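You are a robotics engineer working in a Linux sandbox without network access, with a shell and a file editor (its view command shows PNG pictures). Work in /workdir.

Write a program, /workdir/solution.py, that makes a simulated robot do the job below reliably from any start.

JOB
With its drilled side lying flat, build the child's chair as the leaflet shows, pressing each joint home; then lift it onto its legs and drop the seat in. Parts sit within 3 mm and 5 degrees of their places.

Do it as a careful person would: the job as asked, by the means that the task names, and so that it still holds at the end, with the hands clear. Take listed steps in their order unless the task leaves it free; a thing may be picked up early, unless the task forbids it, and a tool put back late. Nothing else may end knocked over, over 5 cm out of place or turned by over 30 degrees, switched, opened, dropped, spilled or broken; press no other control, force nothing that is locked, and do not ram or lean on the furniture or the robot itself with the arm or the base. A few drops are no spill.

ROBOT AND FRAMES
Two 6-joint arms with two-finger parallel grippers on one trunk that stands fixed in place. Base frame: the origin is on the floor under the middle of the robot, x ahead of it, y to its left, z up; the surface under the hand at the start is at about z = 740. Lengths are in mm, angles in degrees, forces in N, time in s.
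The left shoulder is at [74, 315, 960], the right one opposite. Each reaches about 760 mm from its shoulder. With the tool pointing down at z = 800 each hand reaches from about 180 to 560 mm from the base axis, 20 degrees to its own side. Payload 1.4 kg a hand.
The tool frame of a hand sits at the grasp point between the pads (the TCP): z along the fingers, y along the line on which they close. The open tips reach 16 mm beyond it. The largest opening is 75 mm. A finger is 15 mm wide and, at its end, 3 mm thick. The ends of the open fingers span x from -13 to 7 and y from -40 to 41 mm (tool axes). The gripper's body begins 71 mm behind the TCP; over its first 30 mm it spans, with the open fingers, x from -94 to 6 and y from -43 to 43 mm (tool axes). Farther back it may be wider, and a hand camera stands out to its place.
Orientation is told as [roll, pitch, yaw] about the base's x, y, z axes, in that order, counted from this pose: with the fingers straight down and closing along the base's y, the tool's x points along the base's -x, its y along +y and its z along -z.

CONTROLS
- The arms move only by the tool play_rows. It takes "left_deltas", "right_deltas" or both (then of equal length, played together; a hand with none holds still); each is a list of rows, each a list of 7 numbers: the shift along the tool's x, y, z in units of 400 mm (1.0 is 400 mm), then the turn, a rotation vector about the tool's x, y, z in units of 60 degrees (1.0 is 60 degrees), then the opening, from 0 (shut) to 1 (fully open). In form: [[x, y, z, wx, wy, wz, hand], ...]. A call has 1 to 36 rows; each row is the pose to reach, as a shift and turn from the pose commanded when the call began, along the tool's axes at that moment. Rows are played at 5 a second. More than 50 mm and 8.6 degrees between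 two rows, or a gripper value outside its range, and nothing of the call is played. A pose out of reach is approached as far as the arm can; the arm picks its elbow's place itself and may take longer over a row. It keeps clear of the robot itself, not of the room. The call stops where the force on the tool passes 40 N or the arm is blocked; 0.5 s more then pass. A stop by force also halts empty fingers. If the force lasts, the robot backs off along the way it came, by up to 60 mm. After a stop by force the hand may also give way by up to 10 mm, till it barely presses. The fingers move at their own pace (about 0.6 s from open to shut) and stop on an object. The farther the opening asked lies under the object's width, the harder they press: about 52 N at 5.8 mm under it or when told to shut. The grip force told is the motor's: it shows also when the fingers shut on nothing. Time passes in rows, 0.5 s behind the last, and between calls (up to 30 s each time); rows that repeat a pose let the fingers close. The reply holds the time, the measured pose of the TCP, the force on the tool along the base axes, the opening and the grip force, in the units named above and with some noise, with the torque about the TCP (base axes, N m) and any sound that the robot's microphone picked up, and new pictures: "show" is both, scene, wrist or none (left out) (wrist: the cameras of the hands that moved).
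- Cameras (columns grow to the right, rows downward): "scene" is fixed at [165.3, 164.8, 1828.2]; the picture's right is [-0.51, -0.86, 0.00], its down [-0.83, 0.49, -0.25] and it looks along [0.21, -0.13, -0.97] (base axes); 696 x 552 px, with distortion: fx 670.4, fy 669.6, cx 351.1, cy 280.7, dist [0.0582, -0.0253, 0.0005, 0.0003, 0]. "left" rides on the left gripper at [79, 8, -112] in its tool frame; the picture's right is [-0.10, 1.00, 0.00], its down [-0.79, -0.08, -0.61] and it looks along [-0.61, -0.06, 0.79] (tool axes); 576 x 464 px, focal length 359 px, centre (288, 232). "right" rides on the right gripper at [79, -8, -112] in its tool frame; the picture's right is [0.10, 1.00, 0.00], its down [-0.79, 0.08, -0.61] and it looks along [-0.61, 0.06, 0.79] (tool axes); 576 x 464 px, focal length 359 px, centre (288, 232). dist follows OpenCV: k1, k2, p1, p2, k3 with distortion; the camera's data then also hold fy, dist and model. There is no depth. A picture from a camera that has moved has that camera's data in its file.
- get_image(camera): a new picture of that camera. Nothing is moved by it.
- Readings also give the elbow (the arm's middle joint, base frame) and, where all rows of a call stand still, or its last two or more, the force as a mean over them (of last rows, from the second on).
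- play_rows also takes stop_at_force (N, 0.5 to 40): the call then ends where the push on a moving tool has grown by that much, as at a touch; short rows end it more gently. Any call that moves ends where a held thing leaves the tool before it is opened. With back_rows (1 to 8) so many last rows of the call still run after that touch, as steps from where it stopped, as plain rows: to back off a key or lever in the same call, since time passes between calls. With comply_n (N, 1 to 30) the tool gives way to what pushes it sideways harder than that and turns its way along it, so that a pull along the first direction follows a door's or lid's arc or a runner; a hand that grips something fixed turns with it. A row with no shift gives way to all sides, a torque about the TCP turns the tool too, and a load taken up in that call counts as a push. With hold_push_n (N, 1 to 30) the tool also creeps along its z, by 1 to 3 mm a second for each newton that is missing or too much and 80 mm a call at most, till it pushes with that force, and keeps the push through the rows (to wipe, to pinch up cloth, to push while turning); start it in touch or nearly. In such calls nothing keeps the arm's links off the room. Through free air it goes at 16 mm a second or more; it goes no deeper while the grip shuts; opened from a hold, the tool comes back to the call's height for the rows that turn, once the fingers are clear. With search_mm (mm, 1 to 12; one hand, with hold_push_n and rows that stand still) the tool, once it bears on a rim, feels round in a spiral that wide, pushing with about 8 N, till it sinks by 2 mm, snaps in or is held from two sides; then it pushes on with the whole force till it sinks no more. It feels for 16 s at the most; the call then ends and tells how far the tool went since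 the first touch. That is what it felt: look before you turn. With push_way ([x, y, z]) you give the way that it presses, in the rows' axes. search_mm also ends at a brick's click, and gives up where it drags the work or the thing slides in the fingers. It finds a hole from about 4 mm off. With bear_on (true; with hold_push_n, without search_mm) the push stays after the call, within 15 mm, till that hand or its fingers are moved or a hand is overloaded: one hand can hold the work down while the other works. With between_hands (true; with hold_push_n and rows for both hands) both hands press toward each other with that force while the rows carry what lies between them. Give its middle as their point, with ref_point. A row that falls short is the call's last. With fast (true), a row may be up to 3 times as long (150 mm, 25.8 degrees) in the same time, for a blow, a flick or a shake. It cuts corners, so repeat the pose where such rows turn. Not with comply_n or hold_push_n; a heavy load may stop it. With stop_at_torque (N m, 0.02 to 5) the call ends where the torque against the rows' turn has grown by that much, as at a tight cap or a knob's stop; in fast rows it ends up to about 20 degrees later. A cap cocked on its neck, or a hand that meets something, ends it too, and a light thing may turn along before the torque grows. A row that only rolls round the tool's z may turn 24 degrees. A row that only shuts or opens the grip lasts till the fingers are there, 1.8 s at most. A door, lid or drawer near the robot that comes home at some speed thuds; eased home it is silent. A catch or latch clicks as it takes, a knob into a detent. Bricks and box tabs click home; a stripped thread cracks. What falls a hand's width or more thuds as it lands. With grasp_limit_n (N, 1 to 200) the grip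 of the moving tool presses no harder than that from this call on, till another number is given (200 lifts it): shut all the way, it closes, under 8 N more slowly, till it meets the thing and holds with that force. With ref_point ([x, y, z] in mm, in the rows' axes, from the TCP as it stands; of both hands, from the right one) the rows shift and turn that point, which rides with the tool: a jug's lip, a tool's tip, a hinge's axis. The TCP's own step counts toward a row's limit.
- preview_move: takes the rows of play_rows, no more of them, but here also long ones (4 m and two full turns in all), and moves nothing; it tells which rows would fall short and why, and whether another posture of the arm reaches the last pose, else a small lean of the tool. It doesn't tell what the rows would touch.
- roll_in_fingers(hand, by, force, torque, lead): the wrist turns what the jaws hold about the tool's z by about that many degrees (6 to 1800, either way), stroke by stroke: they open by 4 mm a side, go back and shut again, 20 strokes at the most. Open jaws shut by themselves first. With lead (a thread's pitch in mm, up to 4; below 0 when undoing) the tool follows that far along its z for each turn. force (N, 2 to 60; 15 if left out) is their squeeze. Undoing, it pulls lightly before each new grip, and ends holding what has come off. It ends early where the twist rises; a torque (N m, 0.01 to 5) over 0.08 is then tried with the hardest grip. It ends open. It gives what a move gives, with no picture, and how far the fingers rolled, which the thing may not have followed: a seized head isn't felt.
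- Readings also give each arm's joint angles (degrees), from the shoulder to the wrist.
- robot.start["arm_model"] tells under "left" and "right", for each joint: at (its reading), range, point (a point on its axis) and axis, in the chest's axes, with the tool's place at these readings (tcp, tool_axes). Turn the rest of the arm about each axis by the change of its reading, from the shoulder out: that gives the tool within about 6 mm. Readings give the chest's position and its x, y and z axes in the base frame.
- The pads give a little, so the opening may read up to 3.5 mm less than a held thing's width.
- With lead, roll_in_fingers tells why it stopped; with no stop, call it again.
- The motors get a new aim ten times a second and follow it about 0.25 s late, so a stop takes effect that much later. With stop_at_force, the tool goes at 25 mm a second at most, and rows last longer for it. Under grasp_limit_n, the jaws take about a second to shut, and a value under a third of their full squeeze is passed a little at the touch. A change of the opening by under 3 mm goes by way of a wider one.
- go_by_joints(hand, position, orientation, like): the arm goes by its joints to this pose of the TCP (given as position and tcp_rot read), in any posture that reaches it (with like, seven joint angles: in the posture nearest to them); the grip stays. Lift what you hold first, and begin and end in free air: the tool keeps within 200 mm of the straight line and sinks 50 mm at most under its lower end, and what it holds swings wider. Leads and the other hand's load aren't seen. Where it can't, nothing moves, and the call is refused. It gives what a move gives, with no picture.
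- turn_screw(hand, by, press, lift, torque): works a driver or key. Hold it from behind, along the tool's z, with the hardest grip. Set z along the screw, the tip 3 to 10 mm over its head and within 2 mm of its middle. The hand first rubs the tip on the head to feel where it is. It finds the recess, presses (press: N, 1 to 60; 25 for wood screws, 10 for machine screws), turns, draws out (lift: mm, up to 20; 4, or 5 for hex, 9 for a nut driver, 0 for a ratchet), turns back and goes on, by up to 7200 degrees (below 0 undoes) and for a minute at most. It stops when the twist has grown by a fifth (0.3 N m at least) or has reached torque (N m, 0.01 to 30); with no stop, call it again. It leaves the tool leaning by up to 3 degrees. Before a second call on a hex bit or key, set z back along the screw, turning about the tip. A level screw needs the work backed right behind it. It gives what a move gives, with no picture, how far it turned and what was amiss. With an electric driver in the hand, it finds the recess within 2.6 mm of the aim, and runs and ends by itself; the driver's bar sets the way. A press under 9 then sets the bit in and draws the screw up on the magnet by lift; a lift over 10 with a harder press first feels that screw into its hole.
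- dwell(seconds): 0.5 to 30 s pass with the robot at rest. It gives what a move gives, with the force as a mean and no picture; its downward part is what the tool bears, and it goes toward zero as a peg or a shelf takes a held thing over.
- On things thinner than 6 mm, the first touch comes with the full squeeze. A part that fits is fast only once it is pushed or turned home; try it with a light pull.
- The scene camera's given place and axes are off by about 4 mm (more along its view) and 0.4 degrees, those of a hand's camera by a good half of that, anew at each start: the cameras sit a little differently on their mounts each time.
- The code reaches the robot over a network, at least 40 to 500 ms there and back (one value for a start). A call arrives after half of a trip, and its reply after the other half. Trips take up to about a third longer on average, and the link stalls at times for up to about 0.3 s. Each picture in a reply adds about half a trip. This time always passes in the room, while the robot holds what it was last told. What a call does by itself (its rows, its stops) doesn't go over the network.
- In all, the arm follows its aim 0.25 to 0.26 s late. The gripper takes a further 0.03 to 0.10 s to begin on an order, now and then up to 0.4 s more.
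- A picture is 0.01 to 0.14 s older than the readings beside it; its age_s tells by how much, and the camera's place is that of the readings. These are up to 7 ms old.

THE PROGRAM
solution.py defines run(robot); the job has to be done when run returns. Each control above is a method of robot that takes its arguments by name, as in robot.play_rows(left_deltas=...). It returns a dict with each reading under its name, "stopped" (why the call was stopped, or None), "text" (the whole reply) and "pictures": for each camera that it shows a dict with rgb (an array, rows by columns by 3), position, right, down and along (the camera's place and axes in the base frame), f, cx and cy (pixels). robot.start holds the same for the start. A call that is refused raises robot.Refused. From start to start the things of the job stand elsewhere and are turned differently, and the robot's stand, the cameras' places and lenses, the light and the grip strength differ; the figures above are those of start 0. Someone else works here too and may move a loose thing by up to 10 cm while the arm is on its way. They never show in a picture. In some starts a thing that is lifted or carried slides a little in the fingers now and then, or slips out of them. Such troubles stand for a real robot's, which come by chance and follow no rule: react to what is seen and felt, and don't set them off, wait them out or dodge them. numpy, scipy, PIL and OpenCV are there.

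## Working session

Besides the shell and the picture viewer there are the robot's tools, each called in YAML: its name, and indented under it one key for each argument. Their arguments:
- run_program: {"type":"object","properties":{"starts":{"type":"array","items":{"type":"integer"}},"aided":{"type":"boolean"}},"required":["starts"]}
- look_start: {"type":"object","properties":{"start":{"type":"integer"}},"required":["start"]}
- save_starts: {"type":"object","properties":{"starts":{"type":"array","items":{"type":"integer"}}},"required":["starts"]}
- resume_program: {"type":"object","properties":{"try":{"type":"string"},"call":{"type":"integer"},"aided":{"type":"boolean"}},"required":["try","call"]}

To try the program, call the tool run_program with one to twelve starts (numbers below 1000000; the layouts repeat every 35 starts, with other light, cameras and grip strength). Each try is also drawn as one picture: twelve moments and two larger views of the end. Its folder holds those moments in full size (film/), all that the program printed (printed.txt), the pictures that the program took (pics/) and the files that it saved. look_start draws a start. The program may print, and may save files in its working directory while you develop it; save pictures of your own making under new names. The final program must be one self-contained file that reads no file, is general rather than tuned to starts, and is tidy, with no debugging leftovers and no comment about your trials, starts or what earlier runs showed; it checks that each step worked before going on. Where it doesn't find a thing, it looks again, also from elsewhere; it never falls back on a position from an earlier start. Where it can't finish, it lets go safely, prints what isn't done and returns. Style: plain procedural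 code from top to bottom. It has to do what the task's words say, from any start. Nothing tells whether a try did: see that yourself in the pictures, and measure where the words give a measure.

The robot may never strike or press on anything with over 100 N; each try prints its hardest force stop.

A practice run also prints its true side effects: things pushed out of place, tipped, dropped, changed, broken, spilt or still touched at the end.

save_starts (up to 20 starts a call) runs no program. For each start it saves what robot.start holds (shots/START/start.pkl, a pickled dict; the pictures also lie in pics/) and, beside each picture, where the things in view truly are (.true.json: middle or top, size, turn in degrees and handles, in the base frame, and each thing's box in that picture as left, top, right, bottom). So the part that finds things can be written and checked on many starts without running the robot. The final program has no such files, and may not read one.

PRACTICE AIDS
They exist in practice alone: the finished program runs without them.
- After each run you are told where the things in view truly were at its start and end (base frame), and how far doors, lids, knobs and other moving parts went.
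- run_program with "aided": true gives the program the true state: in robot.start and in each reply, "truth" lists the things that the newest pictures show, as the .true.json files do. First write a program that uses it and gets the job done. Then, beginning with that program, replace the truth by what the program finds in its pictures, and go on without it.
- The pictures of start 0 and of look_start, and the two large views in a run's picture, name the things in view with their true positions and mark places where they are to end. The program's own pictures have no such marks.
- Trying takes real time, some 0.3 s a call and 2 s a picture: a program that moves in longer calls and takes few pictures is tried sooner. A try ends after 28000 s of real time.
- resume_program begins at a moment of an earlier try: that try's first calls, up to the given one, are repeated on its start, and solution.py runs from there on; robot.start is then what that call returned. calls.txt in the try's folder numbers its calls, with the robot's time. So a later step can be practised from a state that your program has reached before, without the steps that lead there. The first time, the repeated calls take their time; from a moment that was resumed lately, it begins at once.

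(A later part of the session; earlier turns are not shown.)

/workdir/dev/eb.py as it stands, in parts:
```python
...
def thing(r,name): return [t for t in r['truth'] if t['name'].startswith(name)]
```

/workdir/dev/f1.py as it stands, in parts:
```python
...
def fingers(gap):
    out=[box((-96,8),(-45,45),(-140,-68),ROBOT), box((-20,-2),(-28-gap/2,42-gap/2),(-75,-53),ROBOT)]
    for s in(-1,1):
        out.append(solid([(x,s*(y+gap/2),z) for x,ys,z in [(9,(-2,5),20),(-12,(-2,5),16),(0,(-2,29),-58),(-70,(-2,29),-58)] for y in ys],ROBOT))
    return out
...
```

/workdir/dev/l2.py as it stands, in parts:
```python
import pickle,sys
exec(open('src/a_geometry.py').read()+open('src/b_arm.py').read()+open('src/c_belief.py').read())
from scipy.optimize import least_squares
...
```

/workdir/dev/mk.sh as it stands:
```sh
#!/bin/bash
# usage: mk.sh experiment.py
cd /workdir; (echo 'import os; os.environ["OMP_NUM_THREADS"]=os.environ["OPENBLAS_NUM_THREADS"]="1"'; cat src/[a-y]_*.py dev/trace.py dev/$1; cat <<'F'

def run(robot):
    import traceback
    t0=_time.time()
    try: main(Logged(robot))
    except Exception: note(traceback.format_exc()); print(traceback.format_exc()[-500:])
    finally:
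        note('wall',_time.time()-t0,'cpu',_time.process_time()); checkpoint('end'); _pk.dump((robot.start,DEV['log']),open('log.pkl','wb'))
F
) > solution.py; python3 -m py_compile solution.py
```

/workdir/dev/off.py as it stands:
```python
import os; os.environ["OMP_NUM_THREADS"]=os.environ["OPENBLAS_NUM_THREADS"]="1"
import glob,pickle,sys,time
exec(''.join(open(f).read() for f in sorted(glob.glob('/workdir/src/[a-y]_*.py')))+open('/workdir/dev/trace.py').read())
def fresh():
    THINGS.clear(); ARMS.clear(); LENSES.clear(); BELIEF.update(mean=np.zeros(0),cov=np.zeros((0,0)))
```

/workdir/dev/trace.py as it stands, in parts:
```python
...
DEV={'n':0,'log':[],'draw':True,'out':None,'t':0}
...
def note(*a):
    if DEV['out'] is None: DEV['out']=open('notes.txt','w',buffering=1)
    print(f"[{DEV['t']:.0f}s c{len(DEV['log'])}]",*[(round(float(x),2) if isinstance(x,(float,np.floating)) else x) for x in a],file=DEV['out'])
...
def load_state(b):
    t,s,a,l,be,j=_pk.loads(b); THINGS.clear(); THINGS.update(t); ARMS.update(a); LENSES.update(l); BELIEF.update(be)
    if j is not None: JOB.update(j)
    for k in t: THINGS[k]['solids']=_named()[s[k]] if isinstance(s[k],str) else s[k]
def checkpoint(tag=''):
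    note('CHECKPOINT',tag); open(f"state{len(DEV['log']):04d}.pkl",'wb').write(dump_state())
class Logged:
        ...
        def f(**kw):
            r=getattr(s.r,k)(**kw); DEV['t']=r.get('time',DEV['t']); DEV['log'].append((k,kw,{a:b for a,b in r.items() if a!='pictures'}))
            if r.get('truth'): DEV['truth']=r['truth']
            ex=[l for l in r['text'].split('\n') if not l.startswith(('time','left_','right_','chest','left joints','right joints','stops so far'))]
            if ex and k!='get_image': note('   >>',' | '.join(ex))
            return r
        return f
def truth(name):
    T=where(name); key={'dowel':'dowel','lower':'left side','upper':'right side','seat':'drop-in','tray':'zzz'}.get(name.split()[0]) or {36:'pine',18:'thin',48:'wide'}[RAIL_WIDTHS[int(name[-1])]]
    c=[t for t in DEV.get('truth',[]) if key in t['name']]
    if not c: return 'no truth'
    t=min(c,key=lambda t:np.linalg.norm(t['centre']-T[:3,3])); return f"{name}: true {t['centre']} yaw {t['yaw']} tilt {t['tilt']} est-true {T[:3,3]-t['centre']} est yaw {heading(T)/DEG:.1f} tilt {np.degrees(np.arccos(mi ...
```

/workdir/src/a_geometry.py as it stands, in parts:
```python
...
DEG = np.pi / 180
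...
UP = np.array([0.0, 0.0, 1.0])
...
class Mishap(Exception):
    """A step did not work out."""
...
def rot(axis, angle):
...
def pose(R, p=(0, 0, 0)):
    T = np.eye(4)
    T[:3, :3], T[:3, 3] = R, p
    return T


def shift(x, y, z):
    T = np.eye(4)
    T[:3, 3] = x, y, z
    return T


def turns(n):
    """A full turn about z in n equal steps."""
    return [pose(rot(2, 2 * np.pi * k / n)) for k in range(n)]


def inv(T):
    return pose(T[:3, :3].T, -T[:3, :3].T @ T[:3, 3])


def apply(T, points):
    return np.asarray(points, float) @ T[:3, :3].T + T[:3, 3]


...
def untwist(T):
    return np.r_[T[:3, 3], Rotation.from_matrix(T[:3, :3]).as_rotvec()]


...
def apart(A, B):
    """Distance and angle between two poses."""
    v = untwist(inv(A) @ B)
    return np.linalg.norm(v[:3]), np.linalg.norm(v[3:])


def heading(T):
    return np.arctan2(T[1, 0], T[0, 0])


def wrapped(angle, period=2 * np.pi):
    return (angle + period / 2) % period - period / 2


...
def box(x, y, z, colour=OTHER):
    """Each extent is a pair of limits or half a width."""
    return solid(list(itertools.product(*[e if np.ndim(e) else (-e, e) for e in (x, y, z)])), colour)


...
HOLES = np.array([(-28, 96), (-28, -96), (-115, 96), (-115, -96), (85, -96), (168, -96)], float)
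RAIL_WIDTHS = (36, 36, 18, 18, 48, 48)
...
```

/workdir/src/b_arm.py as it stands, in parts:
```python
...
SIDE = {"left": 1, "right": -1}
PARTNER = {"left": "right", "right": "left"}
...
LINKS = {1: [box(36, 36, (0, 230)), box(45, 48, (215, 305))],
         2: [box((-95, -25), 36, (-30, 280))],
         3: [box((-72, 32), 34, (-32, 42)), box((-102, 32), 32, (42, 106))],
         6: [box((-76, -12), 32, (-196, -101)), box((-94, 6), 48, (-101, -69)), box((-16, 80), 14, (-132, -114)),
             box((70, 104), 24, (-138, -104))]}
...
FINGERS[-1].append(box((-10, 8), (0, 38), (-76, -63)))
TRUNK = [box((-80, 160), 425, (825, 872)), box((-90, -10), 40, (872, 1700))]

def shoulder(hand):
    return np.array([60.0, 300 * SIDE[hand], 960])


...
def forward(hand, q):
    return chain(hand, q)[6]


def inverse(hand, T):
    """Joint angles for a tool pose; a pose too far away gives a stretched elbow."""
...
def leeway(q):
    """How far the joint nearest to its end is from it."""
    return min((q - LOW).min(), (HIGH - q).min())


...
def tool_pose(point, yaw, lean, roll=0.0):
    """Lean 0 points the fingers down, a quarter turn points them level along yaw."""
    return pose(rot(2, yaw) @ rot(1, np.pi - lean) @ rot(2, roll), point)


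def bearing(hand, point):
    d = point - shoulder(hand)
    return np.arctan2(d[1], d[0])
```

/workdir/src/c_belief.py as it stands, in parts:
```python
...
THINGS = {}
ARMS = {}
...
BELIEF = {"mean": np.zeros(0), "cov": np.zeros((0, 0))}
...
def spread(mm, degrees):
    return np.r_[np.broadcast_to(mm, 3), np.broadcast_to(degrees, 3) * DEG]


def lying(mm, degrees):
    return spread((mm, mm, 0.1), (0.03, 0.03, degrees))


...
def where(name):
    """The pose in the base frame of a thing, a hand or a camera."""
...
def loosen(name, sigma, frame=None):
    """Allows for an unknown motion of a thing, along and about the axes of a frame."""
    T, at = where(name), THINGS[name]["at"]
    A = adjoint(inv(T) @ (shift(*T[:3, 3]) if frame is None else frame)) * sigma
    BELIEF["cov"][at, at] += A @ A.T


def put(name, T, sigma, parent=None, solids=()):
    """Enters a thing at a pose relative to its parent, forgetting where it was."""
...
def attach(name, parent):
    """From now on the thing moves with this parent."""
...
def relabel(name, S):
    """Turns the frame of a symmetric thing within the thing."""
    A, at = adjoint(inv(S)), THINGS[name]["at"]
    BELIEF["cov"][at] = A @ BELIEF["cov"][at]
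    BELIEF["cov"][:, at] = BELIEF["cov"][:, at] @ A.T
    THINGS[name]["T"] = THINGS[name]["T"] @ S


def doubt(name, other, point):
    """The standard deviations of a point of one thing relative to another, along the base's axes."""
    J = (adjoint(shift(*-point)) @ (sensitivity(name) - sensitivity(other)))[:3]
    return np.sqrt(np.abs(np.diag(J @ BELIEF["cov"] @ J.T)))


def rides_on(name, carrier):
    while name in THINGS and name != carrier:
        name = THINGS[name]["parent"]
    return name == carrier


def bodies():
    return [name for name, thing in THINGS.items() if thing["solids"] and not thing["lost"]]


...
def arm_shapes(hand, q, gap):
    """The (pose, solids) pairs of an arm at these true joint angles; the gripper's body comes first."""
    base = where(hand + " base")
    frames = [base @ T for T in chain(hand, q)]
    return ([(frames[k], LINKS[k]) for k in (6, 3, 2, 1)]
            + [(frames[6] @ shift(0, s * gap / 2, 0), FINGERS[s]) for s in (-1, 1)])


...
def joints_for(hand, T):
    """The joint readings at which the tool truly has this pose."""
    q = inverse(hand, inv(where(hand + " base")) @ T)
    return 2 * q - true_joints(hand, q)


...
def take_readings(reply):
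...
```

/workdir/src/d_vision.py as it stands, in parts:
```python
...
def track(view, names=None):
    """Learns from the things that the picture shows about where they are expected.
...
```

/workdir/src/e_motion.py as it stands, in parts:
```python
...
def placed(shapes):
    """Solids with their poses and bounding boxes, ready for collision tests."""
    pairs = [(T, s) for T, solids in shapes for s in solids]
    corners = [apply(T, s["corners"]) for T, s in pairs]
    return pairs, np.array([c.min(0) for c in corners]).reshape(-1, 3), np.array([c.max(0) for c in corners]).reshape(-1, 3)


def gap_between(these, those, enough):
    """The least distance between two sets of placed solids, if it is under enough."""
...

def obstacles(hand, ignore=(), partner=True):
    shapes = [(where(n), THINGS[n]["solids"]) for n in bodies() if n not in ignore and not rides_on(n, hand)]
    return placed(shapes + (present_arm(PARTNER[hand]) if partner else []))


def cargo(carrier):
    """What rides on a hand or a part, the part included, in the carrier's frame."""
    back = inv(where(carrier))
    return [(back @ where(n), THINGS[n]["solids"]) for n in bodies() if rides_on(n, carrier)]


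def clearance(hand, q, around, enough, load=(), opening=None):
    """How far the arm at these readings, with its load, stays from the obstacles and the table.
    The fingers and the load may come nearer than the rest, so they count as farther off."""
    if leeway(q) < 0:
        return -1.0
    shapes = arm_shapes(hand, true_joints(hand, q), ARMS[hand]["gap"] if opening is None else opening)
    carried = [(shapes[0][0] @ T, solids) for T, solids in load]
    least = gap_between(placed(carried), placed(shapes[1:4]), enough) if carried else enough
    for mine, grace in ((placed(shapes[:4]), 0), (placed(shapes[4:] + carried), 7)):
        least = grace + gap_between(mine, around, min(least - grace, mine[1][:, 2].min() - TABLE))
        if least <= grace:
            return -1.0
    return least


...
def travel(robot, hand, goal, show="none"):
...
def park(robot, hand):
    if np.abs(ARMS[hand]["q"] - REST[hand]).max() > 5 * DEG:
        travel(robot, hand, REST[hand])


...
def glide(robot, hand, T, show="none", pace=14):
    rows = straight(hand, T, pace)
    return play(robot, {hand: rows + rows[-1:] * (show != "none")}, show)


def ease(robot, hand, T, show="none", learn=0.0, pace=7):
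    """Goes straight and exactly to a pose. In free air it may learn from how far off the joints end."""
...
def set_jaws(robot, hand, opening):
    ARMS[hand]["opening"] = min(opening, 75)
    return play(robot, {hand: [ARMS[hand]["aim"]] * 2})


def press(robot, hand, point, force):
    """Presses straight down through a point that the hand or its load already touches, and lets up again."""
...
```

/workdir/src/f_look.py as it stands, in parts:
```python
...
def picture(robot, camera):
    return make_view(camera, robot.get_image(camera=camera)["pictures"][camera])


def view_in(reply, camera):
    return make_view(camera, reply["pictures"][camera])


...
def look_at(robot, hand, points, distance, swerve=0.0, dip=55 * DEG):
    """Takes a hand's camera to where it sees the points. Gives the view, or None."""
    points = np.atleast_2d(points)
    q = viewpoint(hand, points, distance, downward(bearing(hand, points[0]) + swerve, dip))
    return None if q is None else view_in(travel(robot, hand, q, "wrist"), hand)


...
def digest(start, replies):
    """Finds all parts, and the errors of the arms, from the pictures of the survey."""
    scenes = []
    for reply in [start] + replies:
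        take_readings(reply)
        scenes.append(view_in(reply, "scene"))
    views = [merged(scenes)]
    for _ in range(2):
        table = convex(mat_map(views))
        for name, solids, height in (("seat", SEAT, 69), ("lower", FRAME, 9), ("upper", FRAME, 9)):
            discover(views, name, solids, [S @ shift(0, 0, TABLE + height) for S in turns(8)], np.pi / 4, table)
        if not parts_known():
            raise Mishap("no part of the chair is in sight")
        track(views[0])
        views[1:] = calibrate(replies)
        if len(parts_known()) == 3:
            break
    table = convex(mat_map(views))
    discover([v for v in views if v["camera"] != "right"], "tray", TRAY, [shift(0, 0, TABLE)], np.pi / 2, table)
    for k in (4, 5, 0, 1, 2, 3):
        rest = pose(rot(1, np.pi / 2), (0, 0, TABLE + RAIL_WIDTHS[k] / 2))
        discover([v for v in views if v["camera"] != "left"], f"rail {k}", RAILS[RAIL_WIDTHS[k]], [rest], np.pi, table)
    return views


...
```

```bash
cd /workdir; cat > /tmp/a.py <<'E'
exec(open('/workdir/dev/off.py').read())
os.chdir('/tmp'); load_state(open('/workdir/runs/011_start0/'+[f for f in os.listdir('/workdir/runs/011_start0') if f.startswith('state')][0],'rb').read())
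np.set_printoptions(precision=0)
o=pickle.load(open('/workdir/runs/011_start0/pv.pkl','rb'))
tr=placed([(np.eye(4),TRUNK)])
rows=[]
for q,qr,g,t in o:
    sh=arm_shapes('left',q,75); g=np.array([gap_between(placed([s]),tr,200) for s in sh]); own=gap_between(placed(sh[:2]+sh[4:]),placed(sh[3:4]),200)
    if "body" in t and 'no clear' in t: print('BAD',q/DEG,forward('left',q)[:3,3],g,round(own),t[75:110])
    elif 'every' in t: rows.append((g.min(),q,g,own))
for r in sorted(rows,key=lambda r:r[0])[:14]: print('ok',r[1]/DEG,forward('left',r[1])[:3,3],r[2],round(r[3]))
for r in sorted(rows,key=lambda r:r[3])[:6]: print('ok',r[1]/DEG,forward('left',r[1])[:3,3],r[2],round(r[3]))
E
python3 /tmp/a.py
```

```text
BAD [   6.  -43.  151.   69.  -28. -103.] [170. 352. 896.] [ 59. 148. 200.  63.  38.   1.] 5 dy; short by 58.0 mm and 9.0 degree
BAD [ 10. -36. 141.  78.  -1.  -1.] [121. 312. 932.] [124. 188. 195.  67.  43.  44.] -10 dy; short by 46.0 mm and 10.0 degre
BAD [-108.  -29.  155.   31.  -55.   -3.] [141. 112. 923.] [28.  7. 71. 59. 11. 56.] -3 dy; short by 281.0 mm and 79.0 degr
BAD [ 79.  28. 129.  48.  10. -78.] [166. 468. 787.] [ 21.  66. 119.  53.  65.  10.] 120 dy; short by 55.0 mm and 17.0 degre
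BAD [ 45. -40. 145.  71. -17. -89.] [141. 391. 913.] [ 81. 164.  96.  65.  23.  20.] 5 dy; short by 29.0 mm and 8.0 degree
BAD [-11. -68. 163.  42.  -3. -21.] [217. 263. 895.] [ 25. 124. 180.  55.  44.  28.] -8 dy; short by 152.0 mm and 22.0 degr
BAD [-64.  11. 143. -10. -50. -14.] [304.  74. 849.] [-8. 39. 81. 70. 45. 66.] 81 dy; short by 44.0 mm and 6.0 degree
BAD [-63.  42. 130. -51. -28. -69.] [ 321. -115.  786.] [ 3.  8. 10. 52. 76. 76.] 116 dy; short by 141.0 mm and 13.0 degr
BAD [-59.  44. 141. -81. -20. -60.] [323. -92. 818.] [  3.  -5.  -8.  49.  62. 102.] 75 dy; short by 131.0 mm and 16.0 degr
BAD [-45.  50. 137. -74.  29. -87.] [286. -89. 802.] [-11.  23.  23.  54.  95.  82.] 85 dy; short by 40.0 mm and 6.0 degree
BAD [-74.  48.  97.  53. -70. -72.] [293.  13. 813.] [-11. -14.  36.  53.  56.  43.] 140 dy; short by 148.0 mm and 15.0 degr
ok [-65.  34. 106.   7.  -7. -13.] [ 267. -118.  806.] [-12.  43.  78.  53.  23.  84.] 133
ok [-35.   7. 143.  15.  -7. -61.] [274. 130. 802.] [ 1. 61. 90. 76. 84. 55.] 92
ok [ 46.   5. 128.  66.  -5.  29.] [138. 433. 886.] [ 66. 106. 177.  78.   1.  33.] 26
ok [-58.   7. 136. -18. -20. -37.] [310. -42. 896.] [  5. 102. 100.  76.  77. 103.] 100
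ok [-55. -15. 138.  60.   3.  35.] [156. 191. 893.] [ 85. 131. 122.  78.   8.  31.] 19
ok [ 35.  24. 128.  29.   0.  32.] [254. 465. 775.] [ 11.  95. 106.  56.  87.  85.] 67
ok [-60.  42.  98.  52.  -2. -42.] [198.  15. 779.] [14. 43. 70. 50. 16. 37.] 115
ok [-49.  21. 115.  41. -38. -70.] [325. 103. 841.] [ 14.  89. 111.  58. 104.  83.] 123
ok [-61.   7. 131.  27. -27. -96.] [250.  31. 848.] [ 15.  82. 111.  76.  44.  16.] 108
ok [-28.  16. 130.  58.   2.  64.] [220. 252. 830.] [ 34.  82. 123.  64.  15.  88.] 71
ok [ 20. -21. 144.  51.   6.  60.] [210. 375. 880.] [ 67. 131. 159.  75.  15.  53.] 34
ok [-39.  18. 127.  36.  46.  75.] [220.  58. 825.] [ 38.  69. 109.  63.  15.  66.] 118
ok [-63.  21. 117.  21. -61. -10.] [339.  63. 896.] [ 16.  63. 103.  59.  70. 119.] 103
ok [ 36.   8. 150.  10. -16. -91.] [264. 453. 776.] [20. 38. 77. 74. 85. 17.] 76
ok [ 77. -20. 134.  84.  18.  25.] [109. 359. 950.] [ 93. 159. 141.  71.  70.  47.] -18
ok [ 69. -39. 135.  77.   4. -17.] [117. 375. 957.] [138. 200.  85.  45.  68.  64.] -12
ok [ 45. -14. 128.  75.   9.   9.] [162. 375. 942.] [117. 180. 130.  79.  53.  41.] 3
ok [-16. -11. 140.  50.  23. -21.] [191. 180. 890.] [ 54. 132. 173.  74.  23.  18.] 6
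ok [ 59. -14. 141.  50.  28.  38.] [192. 413. 881.] [ 49. 130. 177.  79.  32.  18.] 8
ok [ 26. -18. 136.  74.   0.  34.] [136. 362. 920.] [ 94. 151. 134.  77.  37.  27.] 10
```

```bash
cd /workdir; python3 - <<'E'
p='src/b_arm.py'; s=open(p).read()
s=s.replace('box((-80, 160), 425, (825, 872))','box((-80, 160), 450, (825, 872))')
open(p,'w').write(s)
p='src/e_motion.py'; s=open(p).read()
s=s.replace('''    if leeway(q) < 0:
        return -1.0
''','''    if leeway(q) < 0 or np.linalg.norm(forward(hand, q)[:3, 3] - shoulder(hand)) < 180:
        return -1.0
''')
open(p,'w').write(s)
E
cat > src/g_handle.py <<'E'
# ---------------------------------------------------------------- choosing a grasp


def cheapest_first(options):
    return sorted((option for option in options if option[0] < np.inf), key=lambda option: option[0])


def strain(hand, T):
    """A cost that grows as a pose nears the end of the arm's reach."""
    free = leeway(inverse(hand, inv(THINGS[hand + " base"]["T"]) @ T) - BELIEF["mean"][ARMS[hand]["at"]][:6])
    return np.inf if free < 3 * DEG else max(0, 1 - free / (25 * DEG)) ** 2


def crowding(hand, T, around, opening):
    """A cost that grows as the arm comes near the obstacles."""
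    room = clearance(hand, joints_for(hand, T), around, 22, opening=opening)
    return np.inf if room < 8 else 2 * (1 - room / 22) ** 2


def choose(hands, name, grasps, stations, opening, rise=35):
    """The best way to hold a thing at each of several stations. A grasp is a cost and a tool pose
    in the thing's frame; a station lists costs and poses that would do for the thing.
    Gives the cost, the hand, the grasp and a pose for each station."""
    options, load = [], placed(cargo(name))
    for hand, (cost, G) in itertools.product(hands, grasps):
        ranked = []
        for station in stations:
            reached = cheapest_first((c + strain(hand, T @ G), T) for c, T in station)
            ranked.append(cheapest_first((c + strain(hand, shift(0, 0, rise) @ T @ G), T) for c, T in reached))
            if not ranked[-1]:
                break
        else:
            if gap_between(placed([(G, LINKS[6])]), load, 8) >= 8:
                options.append((cost + sum(poses[0][0] for poses in ranked), cost, hand, G, ranked))
    best, around = (np.inf, None, None, None), {hand: obstacles(hand, name, False) for hand in hands}
    for bound, total, hand, G, ranked in cheapest_first(options):
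        if bound >= best[0]:
            break
        chosen = []
        for poses in ranked:
            least = (np.inf, None)
            for cost, T in poses:
                if cost >= min(least[0], best[0] - total):
                    break
                least = min(least, (cost + crowding(hand, T @ G, around[hand], opening), T), key=lambda pair: pair[0])
            total += least[0]
            chosen.append(least[1])
            if total >= best[0]:
                break
        else:
            best = (total, hand, G, chosen)
    return best


# ---------------------------------------------------------------- handling


def sees(view, name):
    return track(view).get(name, 0) >= 0.5


def grasp(robot, hand, name, G, opening, width, back=22):
    """Takes hold of a thing of this width at the tool pose G in its frame."""
    arm = ARMS[hand]
    arm["opening"] = opening
    reply = travel(robot, hand, joints_for(hand, where(name) @ G @ shift(0, 0, -back - 25)), "wrist")
    loosen(support_of(name), lying(3, 1))
    if not sees(view_in(reply, hand), name):
        raise Mishap(f"{name} is not where it was")
    if not sees(view_in(ease(robot, hand, where(name) @ G @ shift(0, 0, -back), "wrist", 0.8), hand), name):
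        raise Mishap(f"{name} is not where it was")
    for _ in range(3):
        ease(robot, hand, where(name) @ G, learn=0.5)
        if apart(where(hand), where(name) @ G)[0] < 1.5:
            break
    if apart(where(hand), where(name) @ G)[0] > 5:
        raise Mishap(f"the fingers do not get round {name}")
    set_jaws(robot, hand, 0)
    note('grasped', name, arm['gap'], truth(name))  #DEV
    if not width - 4.5 < arm["gap"] < width + 3:
        raise Mishap(f"the fingers missed {name}")
    attach(name, hand)
    arm.update(holds=name, width=arm["gap"])
    loosen(name, spread((0.4, 1.2, 0.4), 1.5), where(hand))


def support_of(name):
    """The thing on the table that carries this one."""
    while THINGS[name]["parent"] in THINGS:
        name = THINGS[name]["parent"]
    return name


def check_hold(hand):
    if ARMS[hand]["gap"] < ARMS[hand]["width"] - 3:
        raise Mishap(f"{ARMS[hand]['holds']} has slipped out of the fingers")


def lift(robot, hand, height, weight=0.0, centre=(0, 0, 0)):
    """Raises what a hand holds and sees how it sits in the fingers."""
    name = ARMS[hand]["holds"]
    ARMS[hand]["burden"] = (apply(THINGS[name]["T"], centre), weight)
    reply = glide(robot, hand, shift(0, 0, height) @ where(hand), "wrist", 8)
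    check_hold(hand)
    track(view_in(reply, hand))


def release(robot, hand, onto, opening, back=45):
    arm = ARMS[hand]
    name = arm["holds"]
    attach(name, onto)
    arm.update(holds=None, burden=(np.zeros(3), 0.0))
    set_jaws(robot, hand, opening)
    loosen(name, spread(1, 1))
    return glide(robot, hand, where(hand) @ shift(0, 0, -back), "wrist", 9)


def mate(robot, hand, base, S, tip, depth, watcher=None):
    """Lowers what a hand holds to the pose S in the frame of base. Its point tip engages this far above home."""
    name = ARMS[hand]["holds"]

    def goal(height):
        return where(base) @ shift(0, 0, height) @ S @ inv(THINGS[name]["T"])

    def offset():
        return apply(inv(where(base)) @ where(name), tip) - apply(S, tip)

    def look(reply):
        check_hold(hand)
        shares = track(view_in(reply, hand))
        if watcher:
            shares = track(picture(robot, watcher))
        note('look', offset(), doubt(name, base, apply(where(name), tip)), shares.get(name), shares.get(base), truth(name), truth(base))  #DEV

    reply = travel(robot, hand, joints_for(hand, goal(depth + 22)), "wrist")
    loosen(name, spread(0.5, 1), where(hand))
    loosen(support_of(base), lying(3, 1))
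    if watcher:
        track(view_in(reply, hand))
        point = apply(where(base) @ S, tip)
        look_at(robot, watcher, point + np.outer((depth + 2, depth + 10, depth + 18), UP), 190, dip=35 * DEG)
    look(reply)
    for attempt in range(4):
        for _ in range(4):
            look(ease(robot, hand, goal(depth + 5), "wrist", 0.7))
            if np.hypot(*offset()[:2]) < 0.8:
                break
        ease(robot, hand, goal(depth - 9), pace=4)
        note('entered', offset(), truth(name))  #DEV
        if offset()[2] < depth - 5:
            ease(robot, hand, goal(-2), pace=5)
            note('home', offset(), truth(name))  #DEV
            if offset()[2] < 2.5:
                return
    raise Mishap(f"{name} does not go home")


E
cat > src/h_build.py <<'E'
# ---------------------------------------------------------------- dowels and rails


def any_turn(T, n=24):
    return [(0.0, T @ S) for S in turns(n)]


def dowel_grasps(reach):
    """Grasps whose fingertips reach this far below the dowel's top."""
    return [(abs(lean - 25) / 60, tool_pose((0, 0, 30 - reach), 0, lean * DEG) @ shift(0, 0, -8)) for lean in range(-5, 66, 10)]


def facing(hand, T):
    """The turns of a round thing, the better the straighter the arm points at it."""
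    return [(0.3 * abs(wrapped(heading(P) - bearing(hand, P[:3, 3]))), P) for _, P in any_turn(T)]


def plan_dowel(hand, name, source, target, reach):
    return choose([hand], name, dowel_grasps(reach), [facing(hand, source), facing(hand, target)], 24, 45)


def move_dowel(robot, hand, name, base, S, depth, reach):
    cost, _, G, poses = plan_dowel(hand, name, where(name), where(base) @ S, reach)
    if G is None:
        raise Mishap(f"the {hand} arm cannot take {name} to its hole")
    note('dowel plan', name, cost, [joints_for(hand, T @ G) / DEG for T in poses])  #DEV
    relabel(name, inv(where(name)) @ poses[0])
    S = inv(where(base)) @ poses[1]
    park(robot, PARTNER[hand])
    grasp(robot, hand, name, G, 24, 8)
    lift(robot, hand, 45)
    mate(robot, hand, base, S, (0, 0, -20), depth)
    press(robot, hand, where(name)[:3, 3], 10)
    reply = release(robot, hand, base, 24)
    put(name, S, spread(0.2, 0.5), base)
    loosen("lower", lying(1.5, 0.5))
    shares = track(view_in(reply, hand))
    note('placed', shares.get(name), truth(name), truth('lower'))  #DEV


def side_grasps():
    """Grasps across a rail's thickness; the lean is the one that the tool has once the rail stands."""
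    return [(abs(z - 20) / 300, tool_pose((0, 0, z), 0, lean * DEG, roll))
            for z in (-30, 0, 30, 60, 90) for lean in range(45, 126, 10) for roll in (0, np.pi)]


def top_grasps():
    return [(abs(lean) / 100, tool_pose((0, 0, 102), yaw, lean * DEG)) for yaw in (0, np.pi) for lean in range(-60, 61, 10)]


def rail_place(k):
    return shift(*HOLES[k], 119)


def plan_rail(name, source, target):
    flips = [(0.0, source @ S @ pose(rot(0, a))) for S in turns(2) for a in (0, np.pi)]
    yaws = [(0.5 * abs(wrapped(heading(S), np.pi)), target @ S) for S in turns(24)]
    return choose(["right"], name, side_grasps(), [flips, yaws], 36, 50)


def stand_rail(robot, k):
    name = f"rail {k}"
    cost, hand, G, poses = plan_rail(name, where(name), where("lower") @ rail_place(k))
    if G is None:
        raise Mishap(f"no arm can take {name} to its dowel")
    note('rail plan', name, cost, G[:3, 2:].T, [joints_for(hand, T @ G) / DEG for T in poses], heading(poses[1]) / DEG)  #DEV
    relabel(name, inv(where(name)) @ poses[0])
    S = inv(where("lower")) @ poses[1]
    grasp(robot, hand, name, G, 36, 18, 35)
    lift(robot, hand, 60, 0.022 * RAIL_WIDTHS[k])
    mate(robot, hand, "lower", S, (0, 0, -110), 26, PARTNER[hand])
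    reply = release(robot, hand, "lower", 40, 55)
    put(name, S, np.zeros(6), "lower")
    loosen(name, spread(0.3, (1, 1, 4)), where(name) @ shift(0, 0, -110))
    loosen("lower", lying(1.5, 0.5))
    track(view_in(reply, hand))
    shares = track(picture(robot, PARTNER[hand]))
    note('placed', shares.get(name), untwist(inv(S) @ THINGS[name]["T"]) / spread(1, 1), truth(name), truth('lower'))  #DEV


E
python3 - <<'E'
p='/workdir/src/e_motion.py'; s=open(p).read()
s=s.replace('''def obstacles(hand, ignore=(), partner=True):
    shapes = [(where(n), THINGS[n]["solids"]) for n in bodies() if n not in ignore and not rides_on(n, hand)]''','''def obstacles(hand, ignore="", partner=True):
    shapes = [(where(n), THINGS[n]["solids"]) for n in bodies() if not rides_on(n, ignore) and not rides_on(n, hand)]''')
open(p,'w').write(s)
p='/workdir/dev/trace.py'; s=open(p).read()
i=s.index('def truth')
s=s[:i]+'''def truth(name):
    T=where(name); key={'dowel':'dowel','lower':'left side','upper':'right side','seat':'drop-in','tray':'zzz'}.get(name.split()[0]) or {36:'pine',18:'thin',48:'wide'}[RAIL_WIDTHS[int(name[-1])]]
    c=[t for t in DEV.get('truth',[]) if key in t['name']]
    if not c: return '|-'
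    t=min(c,key=lambda t:np.linalg.norm(t['centre']-T[:3,3]))
    if np.linalg.norm(t['centre']-T[:3,3])>30 and ' ' in name: return '|-'
    return f"|{name} T{[int(x) for x in t['centre']]} y{t['yaw']:.0f} t{t['tilt']} d{(T[:3,3]-t['centre']).round(1)}"
def resume(robot,path):
    load_state(open('/workdir/runs/'+path,'rb').read()); take_readings(robot.start)
'''
open(p,'w').write(s)
E
cat > /tmp/a.py <<'E'
exec(open('/workdir/dev/off.py').read())
os.chdir('/tmp'); load_state(open('/workdir/runs/010_start0/state0008.pkl','rb').read())
np.set_printoptions(precision=0)
for k in range(6):
  for h in SIDE:
    t=time.time(); c,_,G,P=plan_dowel(h,'dowel 0',where('dowel 0') if h=='left' else where('lower')@shift(*HOLES[3],15),where('lower')@shift(*HOLES[k],15),18)
    print(k,h,round(c,2),round(time.time()-t,2),[joints_for(h,T@G)/DEG for T in P] if P else None)
for k in (0,1,2,3,5,4):
    t=time.time(); n=f'rail {k}'; c,h,G,P=plan_rail(n,where(n),where('lower')@rail_place(k))
    print(n,round(c,2),round(time.time()-t,2),([joints_for(h,T@G)/DEG for T in P],G[2,3],G[:3,2]*100,round(heading(P[1])/DEG)) if P else None)
    if P:
        put(n,inv(where('lower'))@P[1],np.zeros(6),'lower'); T=min(any_turn(where('lower')@rail_place(k),2),key=lambda o:apart(o[1],P[1])[1])
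        c,h,G,P=choose(SIDE,n,top_grasps(),[[(0,P[1])],[T]],36,10); print('   twist',round(c,2),h,([joints_for(h,T@G)/DEG for T in P],G[:3,2]*100) if P else None)
    put(n,rail_place(k),np.zeros(6),'lower')
E
python3 /tmp/a.py
```

```text
0 left 0.71 0.2 [array([ -1.,  27., 120.,   7.,   5.,  11.]), array([-31.,  26., 121.,   6.,   5.,   8.])]
0 right 0.64 0.13 [array([ 38.,  15., 139.,  -0.,  -5.,  -7.]), array([51., 48., 81., 23., -0.,  5.])]
1 left 0.77 0.17 [array([ -1.,  27., 120.,   7.,   5.,  11.]), array([-48.,  51.,  76.,  27.,  10.,  20.])]
1 right 0.64 0.16 [array([ 38.,  15., 139.,  -0.,  -5.,  -7.]), array([ 31.,  27., 120.,   6.,  -2.,   0.])]
2 left 0.74 0.19 [array([ -3.,  33., 108.,  22.,  -1.,  -4.]), array([-41.,  21., 128.,  15.,   0.,  -1.])]
2 right 0.63 0.15 [array([ 38.,  15., 139.,  -0.,  -5.,  -7.]), array([ 59.,  38., 100.,  14.,  -3.,  -2.])]
3 left 0.73 0.18 [array([ -1.,  27., 120.,   7.,   5.,  11.]), array([-57.,  41.,  95.,  17.,   6.,  12.])]
3 right 0.67 0.15 [array([ 39.,  28., 116.,  29.,  -1.,   7.]), array([ 39.,  28., 116.,  29.,  -1.,   7.])]
4 left 0.91 0.12 [array([ -3.,  23., 132., -12.,  -2.,  -4.]), array([-39.,  61.,  61.,  22.,  10.,  13.])]
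4 right 0.65 0.14 [array([ 38.,  15., 139.,  -0.,  -5.,  -7.]), array([25., 45., 88., 20., -5., -6.])]
5 left 1.16 0.11 [array([  1.,  22., 142., -29.,  11.,  10.]), array([-37.,  70.,  49.,  15.,  -7.,  -9.])]
5 right 1.01 0.14 [array([ 33.,  12., 147., -13., -18., -23.]), array([24., 55., 72., 17., 11., 20.])]
rail 0 1.01 0.23 ([array([ 18.,  31., 123.,  30.,  -3.,  17.]), array([ 68.,  43., 115., -58.,  63.,  13.])], np.float64(0.0), array([100.,   0.,  -9.]), 3)
   twist 0.2 left ([array([-33.,  17.,  87.,  59., -12., -36.]), array([-33.,  17.,  87.,  59., -12., -36.])], array([ 34.,   0., -94.]))
rail 1 0.79 0.24 ([array([ 21.,  44., 101.,  46.,  -7.,  25.]), array([ 47.,   8., 152., -51.,  41.,  16.])], np.float64(30.0), array([ 97.,   0., -26.]), 3)
   twist 0.2 right ([array([32., 18., 85., 57.,  9., 30.]), array([32., 18., 85., 57.,  9., 30.])], array([ 34.,   0., -94.]))
rail 2 inf 0.24 None
rail 3 inf 0.23 None
rail 5 0.64 0.28 ([array([ -8.,  37., 109.,  37.,  -0.,  -8.]), array([ 18.,  33., 118., -58., -16.,   0.])], np.float64(60.0), array([100.,   0.,  -9.]), 33)
   twist 0.41 right ([array([20., 43., 54., 42., -9., -8.]), array([25., 45., 50., 45., 13., 19.])], array([ 64.,   0., -77.]))
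rail 4 1.01 0.3 ([array([-18.,  43.,  97.,  42.,   1., -17.]), array([ 10.,  28., 127., -58., -54.,  -5.])], np.float64(60.0), array([100.,   0.,  -9.]), 63)
   twist 0.3 right ([array([ 22.,  36.,  60.,  58., -20., -36.]), array([27., 33., 66., 51., 11., 23.])], array([ 50.,   0., -87.]))
```

```bash
cd /workdir; python3 - <<'E'
p='/workdir/src/h_build.py'; s=open(p).read()
s=s.replace('def side_grasps():','def side_grasps(width):').replace('tool_pose((0, 0, z), 0, lean * DEG, roll))','tool_pose((min(0, width / 2 - 20), 0, z), 0, lean * DEG, roll))')
s=s.replace('def plan_rail(name, source, target):\n','def plan_rail(k, target):\n    source = where(f"rail {k}")\n').replace('choose(["right"], name, side_grasps(),','choose(["right"], f"rail {k}", side_grasps(RAIL_WIDTHS[k]),').replace('plan_rail(name, where(name), where','plan_rail(k, where')
s+='''def square_rail(robot, k):
    """Takes a standing rail by its top, turns it in line with the leg and presses it home."""
    name = f"rail {k}"
    relabel(name, min(turns(2), key=lambda S: abs(heading(THINGS[name]["T"] @ S))))
    cost, hand, G, poses = choose(SIDE, name, top_grasps(), [[(0, where(name))], [(0, where("lower") @ rail_place(k))]], 36, 15)
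    if G is None:
        raise Mishap(f"no arm can take {name} by its top")
    note('twist plan', name, hand, cost, G[:3, 2:].T, [joints_for(hand, T @ G) / DEG for T in poses])  #DEV
    park(robot, PARTNER[hand])
    grasp(robot, hand, name, G, 36, 18, 30)
    for _ in range(3):
        reply = ease(robot, hand, where("lower") @ rail_place(k) @ inv(THINGS[name]["T"]), "wrist", pace=10)
        loosen("lower", lying(1.5, 0.5))
        track(view_in(reply, hand))
        note('twisted', untwist(inv(where("lower") @ rail_place(k)) @ where(name)) / spread(1, 1), truth(name), truth('lower'))  #DEV
        if abs(heading(inv(where("lower")) @ where(name))) < 1.2 * DEG:
            break
    return hand


'''
open(p,'w').write(s)
E
sed -i "s/plan_rail(n,where(n),where/plan_rail(k,where/" /tmp/a.py; python3 /tmp/a.py | tail -12 | cut -c1-200
cat > dev/e9.py <<'E'
def main(robot):
    resume(robot,'010_start0/state0008.pkl')
    for i,k in enumerate((5,4,1,0,3,2)):
        d=min([n for n in THINGS if THINGS[n]['parent']=='tray'],key=lambda n:where(n)[0,3]+where(n)[1,3]*.1)
        move_dowel(robot,'left',d,'lower',shift(*HOLES[k],15),14,18 if i<3 else 12)
        checkpoint(f'dowel {k}')
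E
dev/mk.sh e9.py
```

```text
rail 0 0.76 0.21 ([array([ 17.,  35., 115.,  34.,  -2.,  15.]), array([ 68.,  38., 116., -53.,  63.,  13.])], np.float64(30.0), array([100.,   0.,  -9.]), 3)
   twist 0.2 left ([array([-33.,  17.,  87.,  59., -12., -36.]), array([-33.,  17.,  87.,  59., -12., -36.])], array([ 34.,   0., -94.]))
rail 1 0.59 0.22 ([array([ 21.,  44., 101.,  47.,  -7.,  25.]), array([ 47.,   8., 152., -51.,  41.,  16.])], np.float64(30.0), array([ 97.,   0., -26.]), 3)
   twist 0.2 right ([array([32., 18., 85., 57.,  9., 30.]), array([32., 18., 85., 57.,  9., 30.])], array([ 34.,   0., -94.]))
rail 2 1.15 0.26 ([array([  6.,  40., 110.,  43.,  -4.,  12.]), array([ 57.,  22., 147., -66.,  -7.,   0.])], np.float64(0.0), array([ 97.,   0., -26.]), 63)
   twist 0.33 right ([array([58., 23., 81., 44., -4., -2.]), array([64., 32., 65., 65., 25., 59.])], array([ 50.,   0., -87.]))
rail 3 1.47 0.26 ([array([ -1.,  13., 150., -11.,  -1.,   2.]), array([  5.,  38., 119.,  46., -63.,  63.])], np.float64(0.0), array([ 91.,   0., -42.]), 108)
   twist 0.41 left ([array([-56.,  18.,  92.,  30.,  11.,  11.]), array([-66.,  33.,  66.,  63., -37., -66.])], array([-64.,   0., -77.]))
rail 5 0.64 0.26 ([array([ -8.,  37., 109.,  37.,  -0.,  -8.]), array([ 18.,  33., 118., -58., -16.,   0.])], np.float64(60.0), array([100.,   0.,  -9.]), 33)
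   twist 0.41 right ([array([20., 43., 54., 42., -9., -8.]), array([25., 45., 50., 45., 13., 19.])], array([ 64.,   0., -77.]))
rail 4 1.01 0.29 ([array([-18.,  43.,  97.,  42.,   1., -17.]), array([ 10.,  28., 127., -58., -54.,  -5.])], np.float64(60.0), array([100.,   0.,  -9.]), 63)
   twist 0.3 right ([array([ 22.,  36.,  60.,  58., -20., -36.]), array([27., 33., 66., 51., 11., 23.])], array([ 50.,   0., -87.]))
```

resume_program:
  try: "010_start0"
  call: 8
  aided: true

```text
start 0: the program ran to its end; ended at 283 s after 96 calls; force stops 0; side effects: none; picture: runs/012_start0/film.png
truly, at the start (base frame, mm): left side frame middle [422.0, 3.0, 749.0], turned -87.0 degrees; chair dowel middle [449.0, 378.0, 765.0], turned -90.0 degrees; chair dowel middle [449.0, 346.0, 765.0], turned -90.0 degrees; chair dowel middle [449.0, 314.0, 765.0], turned -90.0 degrees; chair dowel middle [449.0, 282.0, 765.0], turned -90.0 degrees; chair dowel middle [494.0, 378.0, 765.0], turned -90.0 degrees; chair dowel middle [494.0, 346.0, 765.0], turned -90.0 degrees; chair dowel middle [494.0, 314.0, 765.0], turned -90.0 degrees; chair dowel middle [494.0, 282.0, 765.0], turned -90.0 degrees; chair dowel middle [539.0, 378.0, 765.0], turned -90.0 degrees; chair dowel middle [539.0, 346.0, 765.0], turned -90.0 degrees; chair dowel middle [539.0, 314.0, 765.0], turned -90.0 degrees; chair dowel middle [539.0, 282.0, 765.0], turned -90.0 degrees; drop-in seat middle [575.0, -280.0, 797.0], turned -90.0 degrees; pine seat rail middle [303.0, -159.0, 758.0], turned -93.0 degrees; pine seat rail middle [302.0, -206.0, 758.0], turned -87.0 degrees
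truly, at the end (base frame, mm): left side frame middle [423.0, 0.0, 749.0], turned -87.0 degrees; chair dowel middle [392.0, 95.0, 764.0], turned -132.0 degrees; chair dowel middle [400.0, -97.0, 764.0], turned -177.0 degrees; chair dowel middle [513.0, -92.0, 764.0], turned -147.0 degrees; chair dowel middle [596.0, -88.0, 764.0], turned -103.0 degrees; chair dowel middle [494.0, 378.0, 765.0], turned -90.0 degrees; chair dowel middle [494.0, 346.0, 765.0], turned -90.0 degrees; chair dowel middle [305.0, 91.0, 764.0], turned -132.0 degrees; chair dowel middle [313.0, -101.0, 764.0], turned -147.0 degrees; chair dowel middle [539.0, 378.0, 765.0], turned -90.0 degrees; chair dowel middle [539.0, 346.0, 765.0], turned -90.0 degrees; chair dowel middle [539.0, 314.0, 765.0], turned -90.0 degrees; chair dowel middle [539.0, 282.0, 765.0], turned -90.0 degrees; drop-in seat middle [575.0, -280.0, 797.0], turned -90.0 degrees; pine seat rail middle [303.0, -159.0, 758.0], turned -93.0 degrees; pine seat rail middle [302.0, -206.0, 758.0], turned -87.0 degrees
```

```bash
cd /workdir; head -52 runs/012_start0/notes.txt | cut -c1-210; echo ...; tail -n +53 runs/012_start0/notes.txt | grep -E "entered|home|placed|grasped|wall" | cut -c1-170
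```

```text
[0s c0] dowel plan dowel 0 1.16 [array([  1.21,  22.42, 141.78, -29.37,  11.25,  10.26]), array([-37.48,  69.79,  48.92,  14.99,  -7.47,  -9.17])]
[40s c2]   view 1 left 12 tray:0.55
[44s c3] ease left [-0.69  0.69 -0.89] [-0.03  0.09  0.01  0.12 -0.12  0.09] bias [ 0.02 -0.08 -0.01 -0.09  0.09 -0.07] F [ 0.5 -0.1 -0.8]
[44s c3]   view 2 left 9 tray:0.54
[46s c4] ease left [-0.1  -0.41  0.37] [-0.19 -0.1   0.12 -0.15 -0.18 -0.03] bias [ 0.12 -0.03 -0.07 -0.02  0.18 -0.05] F [ 3.5 -0.2 -1.7]
[48s c5] grasped dowel 0 6.5 |dowel 0 T[449, 282, 765] y-90 t0 d[ 0.3 -0.8  0. ]
[50s c6]   view 3 left 15 dowel 0:1.00
[56s c7]   view 4 left 3 dowel 0:1.00
[56s c7] look [ 1.96  3.26 33.34] [1.22 0.62 0.58] 1.0 1.0 |dowel 0 T[594, -80, 797] y-102 t1 d[ 1.5 -2.   0.3] |lower T[422, 3, 749] y-87 t0 d[-1.1 -1.  -0. ]
[59s c8] ease left [2.84 0.81 3.12] [ 0.18 -0.23  0.05 -0.41  0.18  0.05] bias [-0.01  0.13 -0.11  0.27  0.06 -0.09] F [10.6 -8.1 -1.1]
[59s c8]   view 5 left 3 dowel 0:1.00
[59s c8] look [ 1.88  0.22 22.29] [1.14 0.58 0.5 ] 1.0 0.99 |dowel 0 T[595, -84, 786] y-102 t0 d[ 1.3 -0.5  0.2] |lower T[422, 3, 749] y-87 t0 d[-0.1 -0.6 -0.1]
[61s c9] ease left [-0.24  2.07 -3.31] [ 0.04  0.18  0.22 -0.01 -0.14 -0.04] bias [-0.04  0.01 -0.26  0.28  0.16 -0.06] F [-2.9  1.9 -2.1]
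[61s c9]   view 6 left 3 dowel 0:1.00
[61s c9] look [-0.92  2.17 15.54] [1.08 0.55 0.48] 1.0 0.99 |dowel 0 T[593, -82, 779] y-102 t0 d[ 1.1 -0.7  0.4] |lower T[422, 3, 749] y-87 t0 d[ 0.2 -0.7 -0.1]
[64s c10] ease left [-1.3  -0.41 -1.2 ] [-0.15  0.1  -0.09  0.27  0.17 -0.12] bias [ 0.07 -0.07 -0.2   0.09  0.03  0.02] F [-4.9  4.2 -0.1]
[64s c10]   view 7 left 3 dowel 0:1.00
[64s c10] look [-0.29  0.77 17.97] [1.04 0.55 0.46] 1.0 1.0 |dowel 0 T[594, -83, 782] y-102 t0 d[ 0.4 -1.2 -0.2] |lower T[422, 3, 749] y-87 t0 d[-0.2 -0.9 -0.1]
[66s c11] ease left [0.3  0.83 0.06] [-0.01 -0.03  0.02  0.07 -0.09 -0.26] bias [ 0.07 -0.04 -0.21  0.04  0.1   0.2 ] F [-3.2  2.9  0.5]
[66s c11]   view 8 left 3 dowel 0:1.00
[66s c11] look [ 0.34  0.87 19.37] [1.01 0.52 0.45] 1.0 0.99 |dowel 0 T[594, -83, 783] y-102 t0 d[ 1.2 -1.1  0.2] |lower T[422, 3, 749] y-87 t0 d[ 0.1 -0.9 -0.1]
[69s c12] ease left [ 2.   -0.84  4.53] [-0.04 -0.1  -0.63  0.28 -0.03  0.08] bias [ 0.07 -0.04 -0.21  0.04  0.1   0.2 ] F [ 4.  -3.4 -0.1]
[69s c12] entered [ 2.2  -1.09  9.58] |dowel 0 T[596, -85, 773] y-103 t0 d[ 1.  -0.9  0.4]
[71s c13] ease left [ 0.02  0.69 -1.47] [ 0.03  0.07  0.16 -0.17  0.08  0.2 ] bias [ 0.05 -0.09 -0.33  0.16  0.05  0.07] F [-1.8  1.6  1.4]
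[71s c13]   view 9 left 3 dowel 0:1.00
[71s c13] look [ 0.44  1.69 17.41] [0.99 0.53 0.44] 1.0 0.99 |dowel 0 T[595, -83, 782] y-102 t0 d[ 0.4 -0.4 -0.7] |lower T[423, 2, 749] y-87 t0 d[-0.7  0.1 -0.1]
[73s c14] ease left [-0.11 -0.85  0.97] [-0.15  0.07 -0.37  0.29 -0.05  0.05] bias [ 0.15 -0.14 -0.07 -0.04  0.08  0.03] F [ 5.2 -4.3 -1.8]
[73s c14]   view 10 left 3 dowel 0:1.00
[73s c14] look [-0.23 -0.15 19.56] [0.97 0.52 0.43] 1.0 1.0 |dowel 0 T[594, -85, 784] y-102 t0 d[ 1.  -0.3 -0.6] |lower T[423, 2, 749] y-87 t0 d[-0.6  0.  -0.1]
[76s c15] ease left [ 0.55 -0.85  3.11] [-0.01 -0.36  0.23 -0.27 -0.04 -0.03] bias [ 0.15 -0.14 -0.07 -0.04  0.08  0.03] F [ 0.2 -1.6  0.7]
[76s c15] entered [ 0.73 -1.02  8.15] |dowel 0 T[596, -85, 773] y-103 t0 d[-0.1 -1.  -1. ]
[78s c16] ease left [ 1.67 -0.82  2.62] [ 0.12 -0.09 -0.14 -0.26 -0.1   0.04] bias [ 0.15 -0.14 -0.07 -0.04  0.08  0.03] F [11.5 -9.8 -1.7]
[78s c16] home [ 1.92 -1.06  0.67] |dowel 0 T[596, -85, 764] y-102 t0 d[ 1.  -1.   0.5]
[84s c19]   view 11 left 3 
[84s c19] placed 1.0 |dowel 0 T[596, -85, 764] y-102 t0 d[-0.1 -1.3 -0.1] |lower T[423, 2, 749] y-87 t0 d[ 0.2 -0.9 -0.1]
[84s c19] CHECKPOINT dowel 5
[84s c19] dowel plan dowel 1 0.9 [array([  2.4 ,  22.69, 132.63, -11.95,   1.14,   0.45]), array([-39.28,  61.26,  60.55,  22.44,  10.28,  13.06])]
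[88s c20]   view 12 left 11 
[92s c21] ease left [0.33 0.22 1.1 ] [-0.04 -0.26  0.17 -0.23 -0.26  0.01] bias [ 0.19  0.06 -0.2   0.14  0.29  0.02] F [-0.1  0.6 -2.8]
[92s c21]   view 13 left 9 
[94s c22] ease left [-1.88  0.32 -1.11] [ 0.09 -0.04  0.38 -0.22  0.17  0.02] bias [ 0.14  0.08 -0.4   0.25  0.21  0.01] F [-1.4  0.7 -1. ]
[96s c23] ease left [0.31 0.5  0.18] [ 0.09  0.03 -0.13  0.13  0.19  0.1 ] bias [ 0.1   0.07 -0.33  0.19  0.11 -0.04] F [ 3.8  0.  -2.3]
[98s c24] grasped dowel 1 6.5 |dowel 1 T[450, 314, 765] y-90 t1 d[-0.2 -0.5  0. ]
[100s c25]   view 14 left 12 dowel 1:0.90
[104s c26]   view 15 left 9 dowel 1:1.00
[104s c26] look [ 4.01  3.34 40.16] [0.72 0.81 0.59] 1.0 1.0 |dowel 1 T[516, -85, 804] y-146 t0 d[ 1.  -1.6 -0. ] |lower T[423, 2, 749] y-87 t0 d[ 0.3 -0.7 -0.1]
[107s c27] ease left [ 0.31  0.98 -0.56] [-0.02 -0.06  0.22 -0.16 -0.19 -0.04] bias [ 0.11  0.11 -0.48  0.3   0.24 -0.01] F [-1.7  1.8 -1.2]
[107s c27]   view 16 left 9 rail 1:0.60 dowel 1:1.00
[107s c27] look [-0.13  0.86 18.43] [0.36 0.5  0.35] 1.0 0.99 |dowel 1 T[513, -88, 782] y-147 t0 d[-0.1 -1.4  0.2] |lower T[423, 2, 749] y-87 t0 d[ 0.1 -0.7 -0.1]
[109s c28] ease left [ 0.16 -0.26  0.77] [-0.01  0.04 -0.27  0.24  0.01  0.06] bias [ 0.11  0.08 -0.29  0.14  0.24 -0.05] F [-3.7  4.7 -0.2]
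[109s c28]   view 17 left 9 dowel 1:1.00
[109s c28] look [ 0.68  0.32 19.98] [0.35 0.44 0.31] 1.0 1.0 |dowel 1 T[513, -89, 784] y-147 t0 d[ 0.8 -0.8 -0.2] |lower T[423, 2, 749] y-87 t0 d[ 0.1 -0.7 -0.2]
...
[112s c29] entered [ 0.54 -0.6   6.78] |dowel 1 T[513, -90, 770] y-147 t1 d[ 0.6 -0.7  0.5]
[114s c30] home [ 0.6  -1.3   0.52] |dowel 1 T[513, -90, 764] y-147 t1 d[ 0.7 -1.3  0.3]
[122s c33] placed 1.0 |dowel 1 T[513, -91, 764] y-147 t0 d[ 0.2  0.  -0. ] |lower T[423, 1, 749] y-87 t0 d[ 0.7 -0.1 -0.1]
[133s c37] grasped dowel 2 6.7 |dowel 2 T[449, 345, 765] y-90 t0 d[ 0.6  1.4 -0. ]
[148s c42] entered [ 0.69 -1.06 11.31] |dowel 2 T[400, -97, 776] y-177 t1 d[ 0.1 -0.9 -0.8]
[156s c45] entered [ 0.79 -1.4  12.1 ] |dowel 2 T[401, -97, 776] y-177 t1 d[-0.8 -1.2 -0.1]
[168s c50] entered [ 0.14 -0.04  5.06] |dowel 2 T[400, -96, 770] y-177 t0 d[-0.5 -1.  -1.1]
[170s c51] home [ 0.82 -0.31 -0.04] |dowel 2 T[400, -97, 764] y-177 t0 d[ 0.2 -0.2 -0.2]
[177s c54] placed 0.97 |dowel 2 T[400, -97, 764] y-177 t0 d[-0.2 -0.7 -0.1] |lower T[423, 1, 749] y-87 t0 d[ 0.1 -1.4 -0.2]
[188s c58] grasped dowel 3 6.5 |dowel 3 T[449, 378, 765] y-90 t0 d[-0.4  0.   0.2]
[199s c62] entered [-0.56 -0.03  4.48] |dowel 3 T[391, 95, 769] y-133 t0 d[-0.6 -1.  -0.9]
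[201s c63] home [ 0.18 -0.42 -0.21] |dowel 3 T[392, 95, 764] y-132 t0 d[-0.8 -1.4 -0.6]
[208s c66] placed 0.93 |dowel 3 T[392, 95, 764] y-132 t0 d[-0.5 -1.  -0.2] |lower T[424, 1, 749] y-87 t0 d[-0.3 -1.7 -0.1]
[218s c70] grasped dowel 4 6.5 |dowel 4 T[494, 282, 765] y-90 t1 d[-0.1 -0.3  0. ]
[234s c76] entered [ 0.15 -0.65 10.9 ] |dowel 4 T[313, -101, 775] y-147 t0 d[-0.  -2.2 -0.1]
[244s c80] entered [-0.11 -0.07  5.6 ] |dowel 4 T[313, -101, 770] y-147 t0 d[-0.5 -1.8 -0.4]
[246s c81] home [-0.13 -0.27 -0.29] |dowel 4 T[313, -101, 764] y-147 t1 d[-0.5 -1.9 -0.3]
[252s c84] placed 0.96 |dowel 4 T[313, -102, 764] y-147 t0 d[-0.4 -1.3  0.1] |lower T[423, 0, 749] y-87 t0 d[-0.2 -1.9 -0.2]
[263s c88] grasped dowel 5 6.5 |dowel 5 T[494, 313, 765] y-90 t0 d[-0.1  0.1  0. ]
[275s c92] entered [-0.01  0.4   4.67] |dowel 5 T[304, 91, 769] y-132 t0 d[-0.2 -2.  -0.5]
[277s c93] home [-0.16  0.07 -0.33] |dowel 5 T[304, 91, 764] y-132 t0 d[-0.3 -2.3 -0.6]
[283s c96] placed 1.0 |dowel 5 T[305, 91, 764] y-132 t0 d[-0.7 -1.6 -0. ] |lower T[423, 0, 749] y-87 t0 d[ 0.4 -1.3 -0. ]
[283s c96] wall 367.89 cpu 18.57
```

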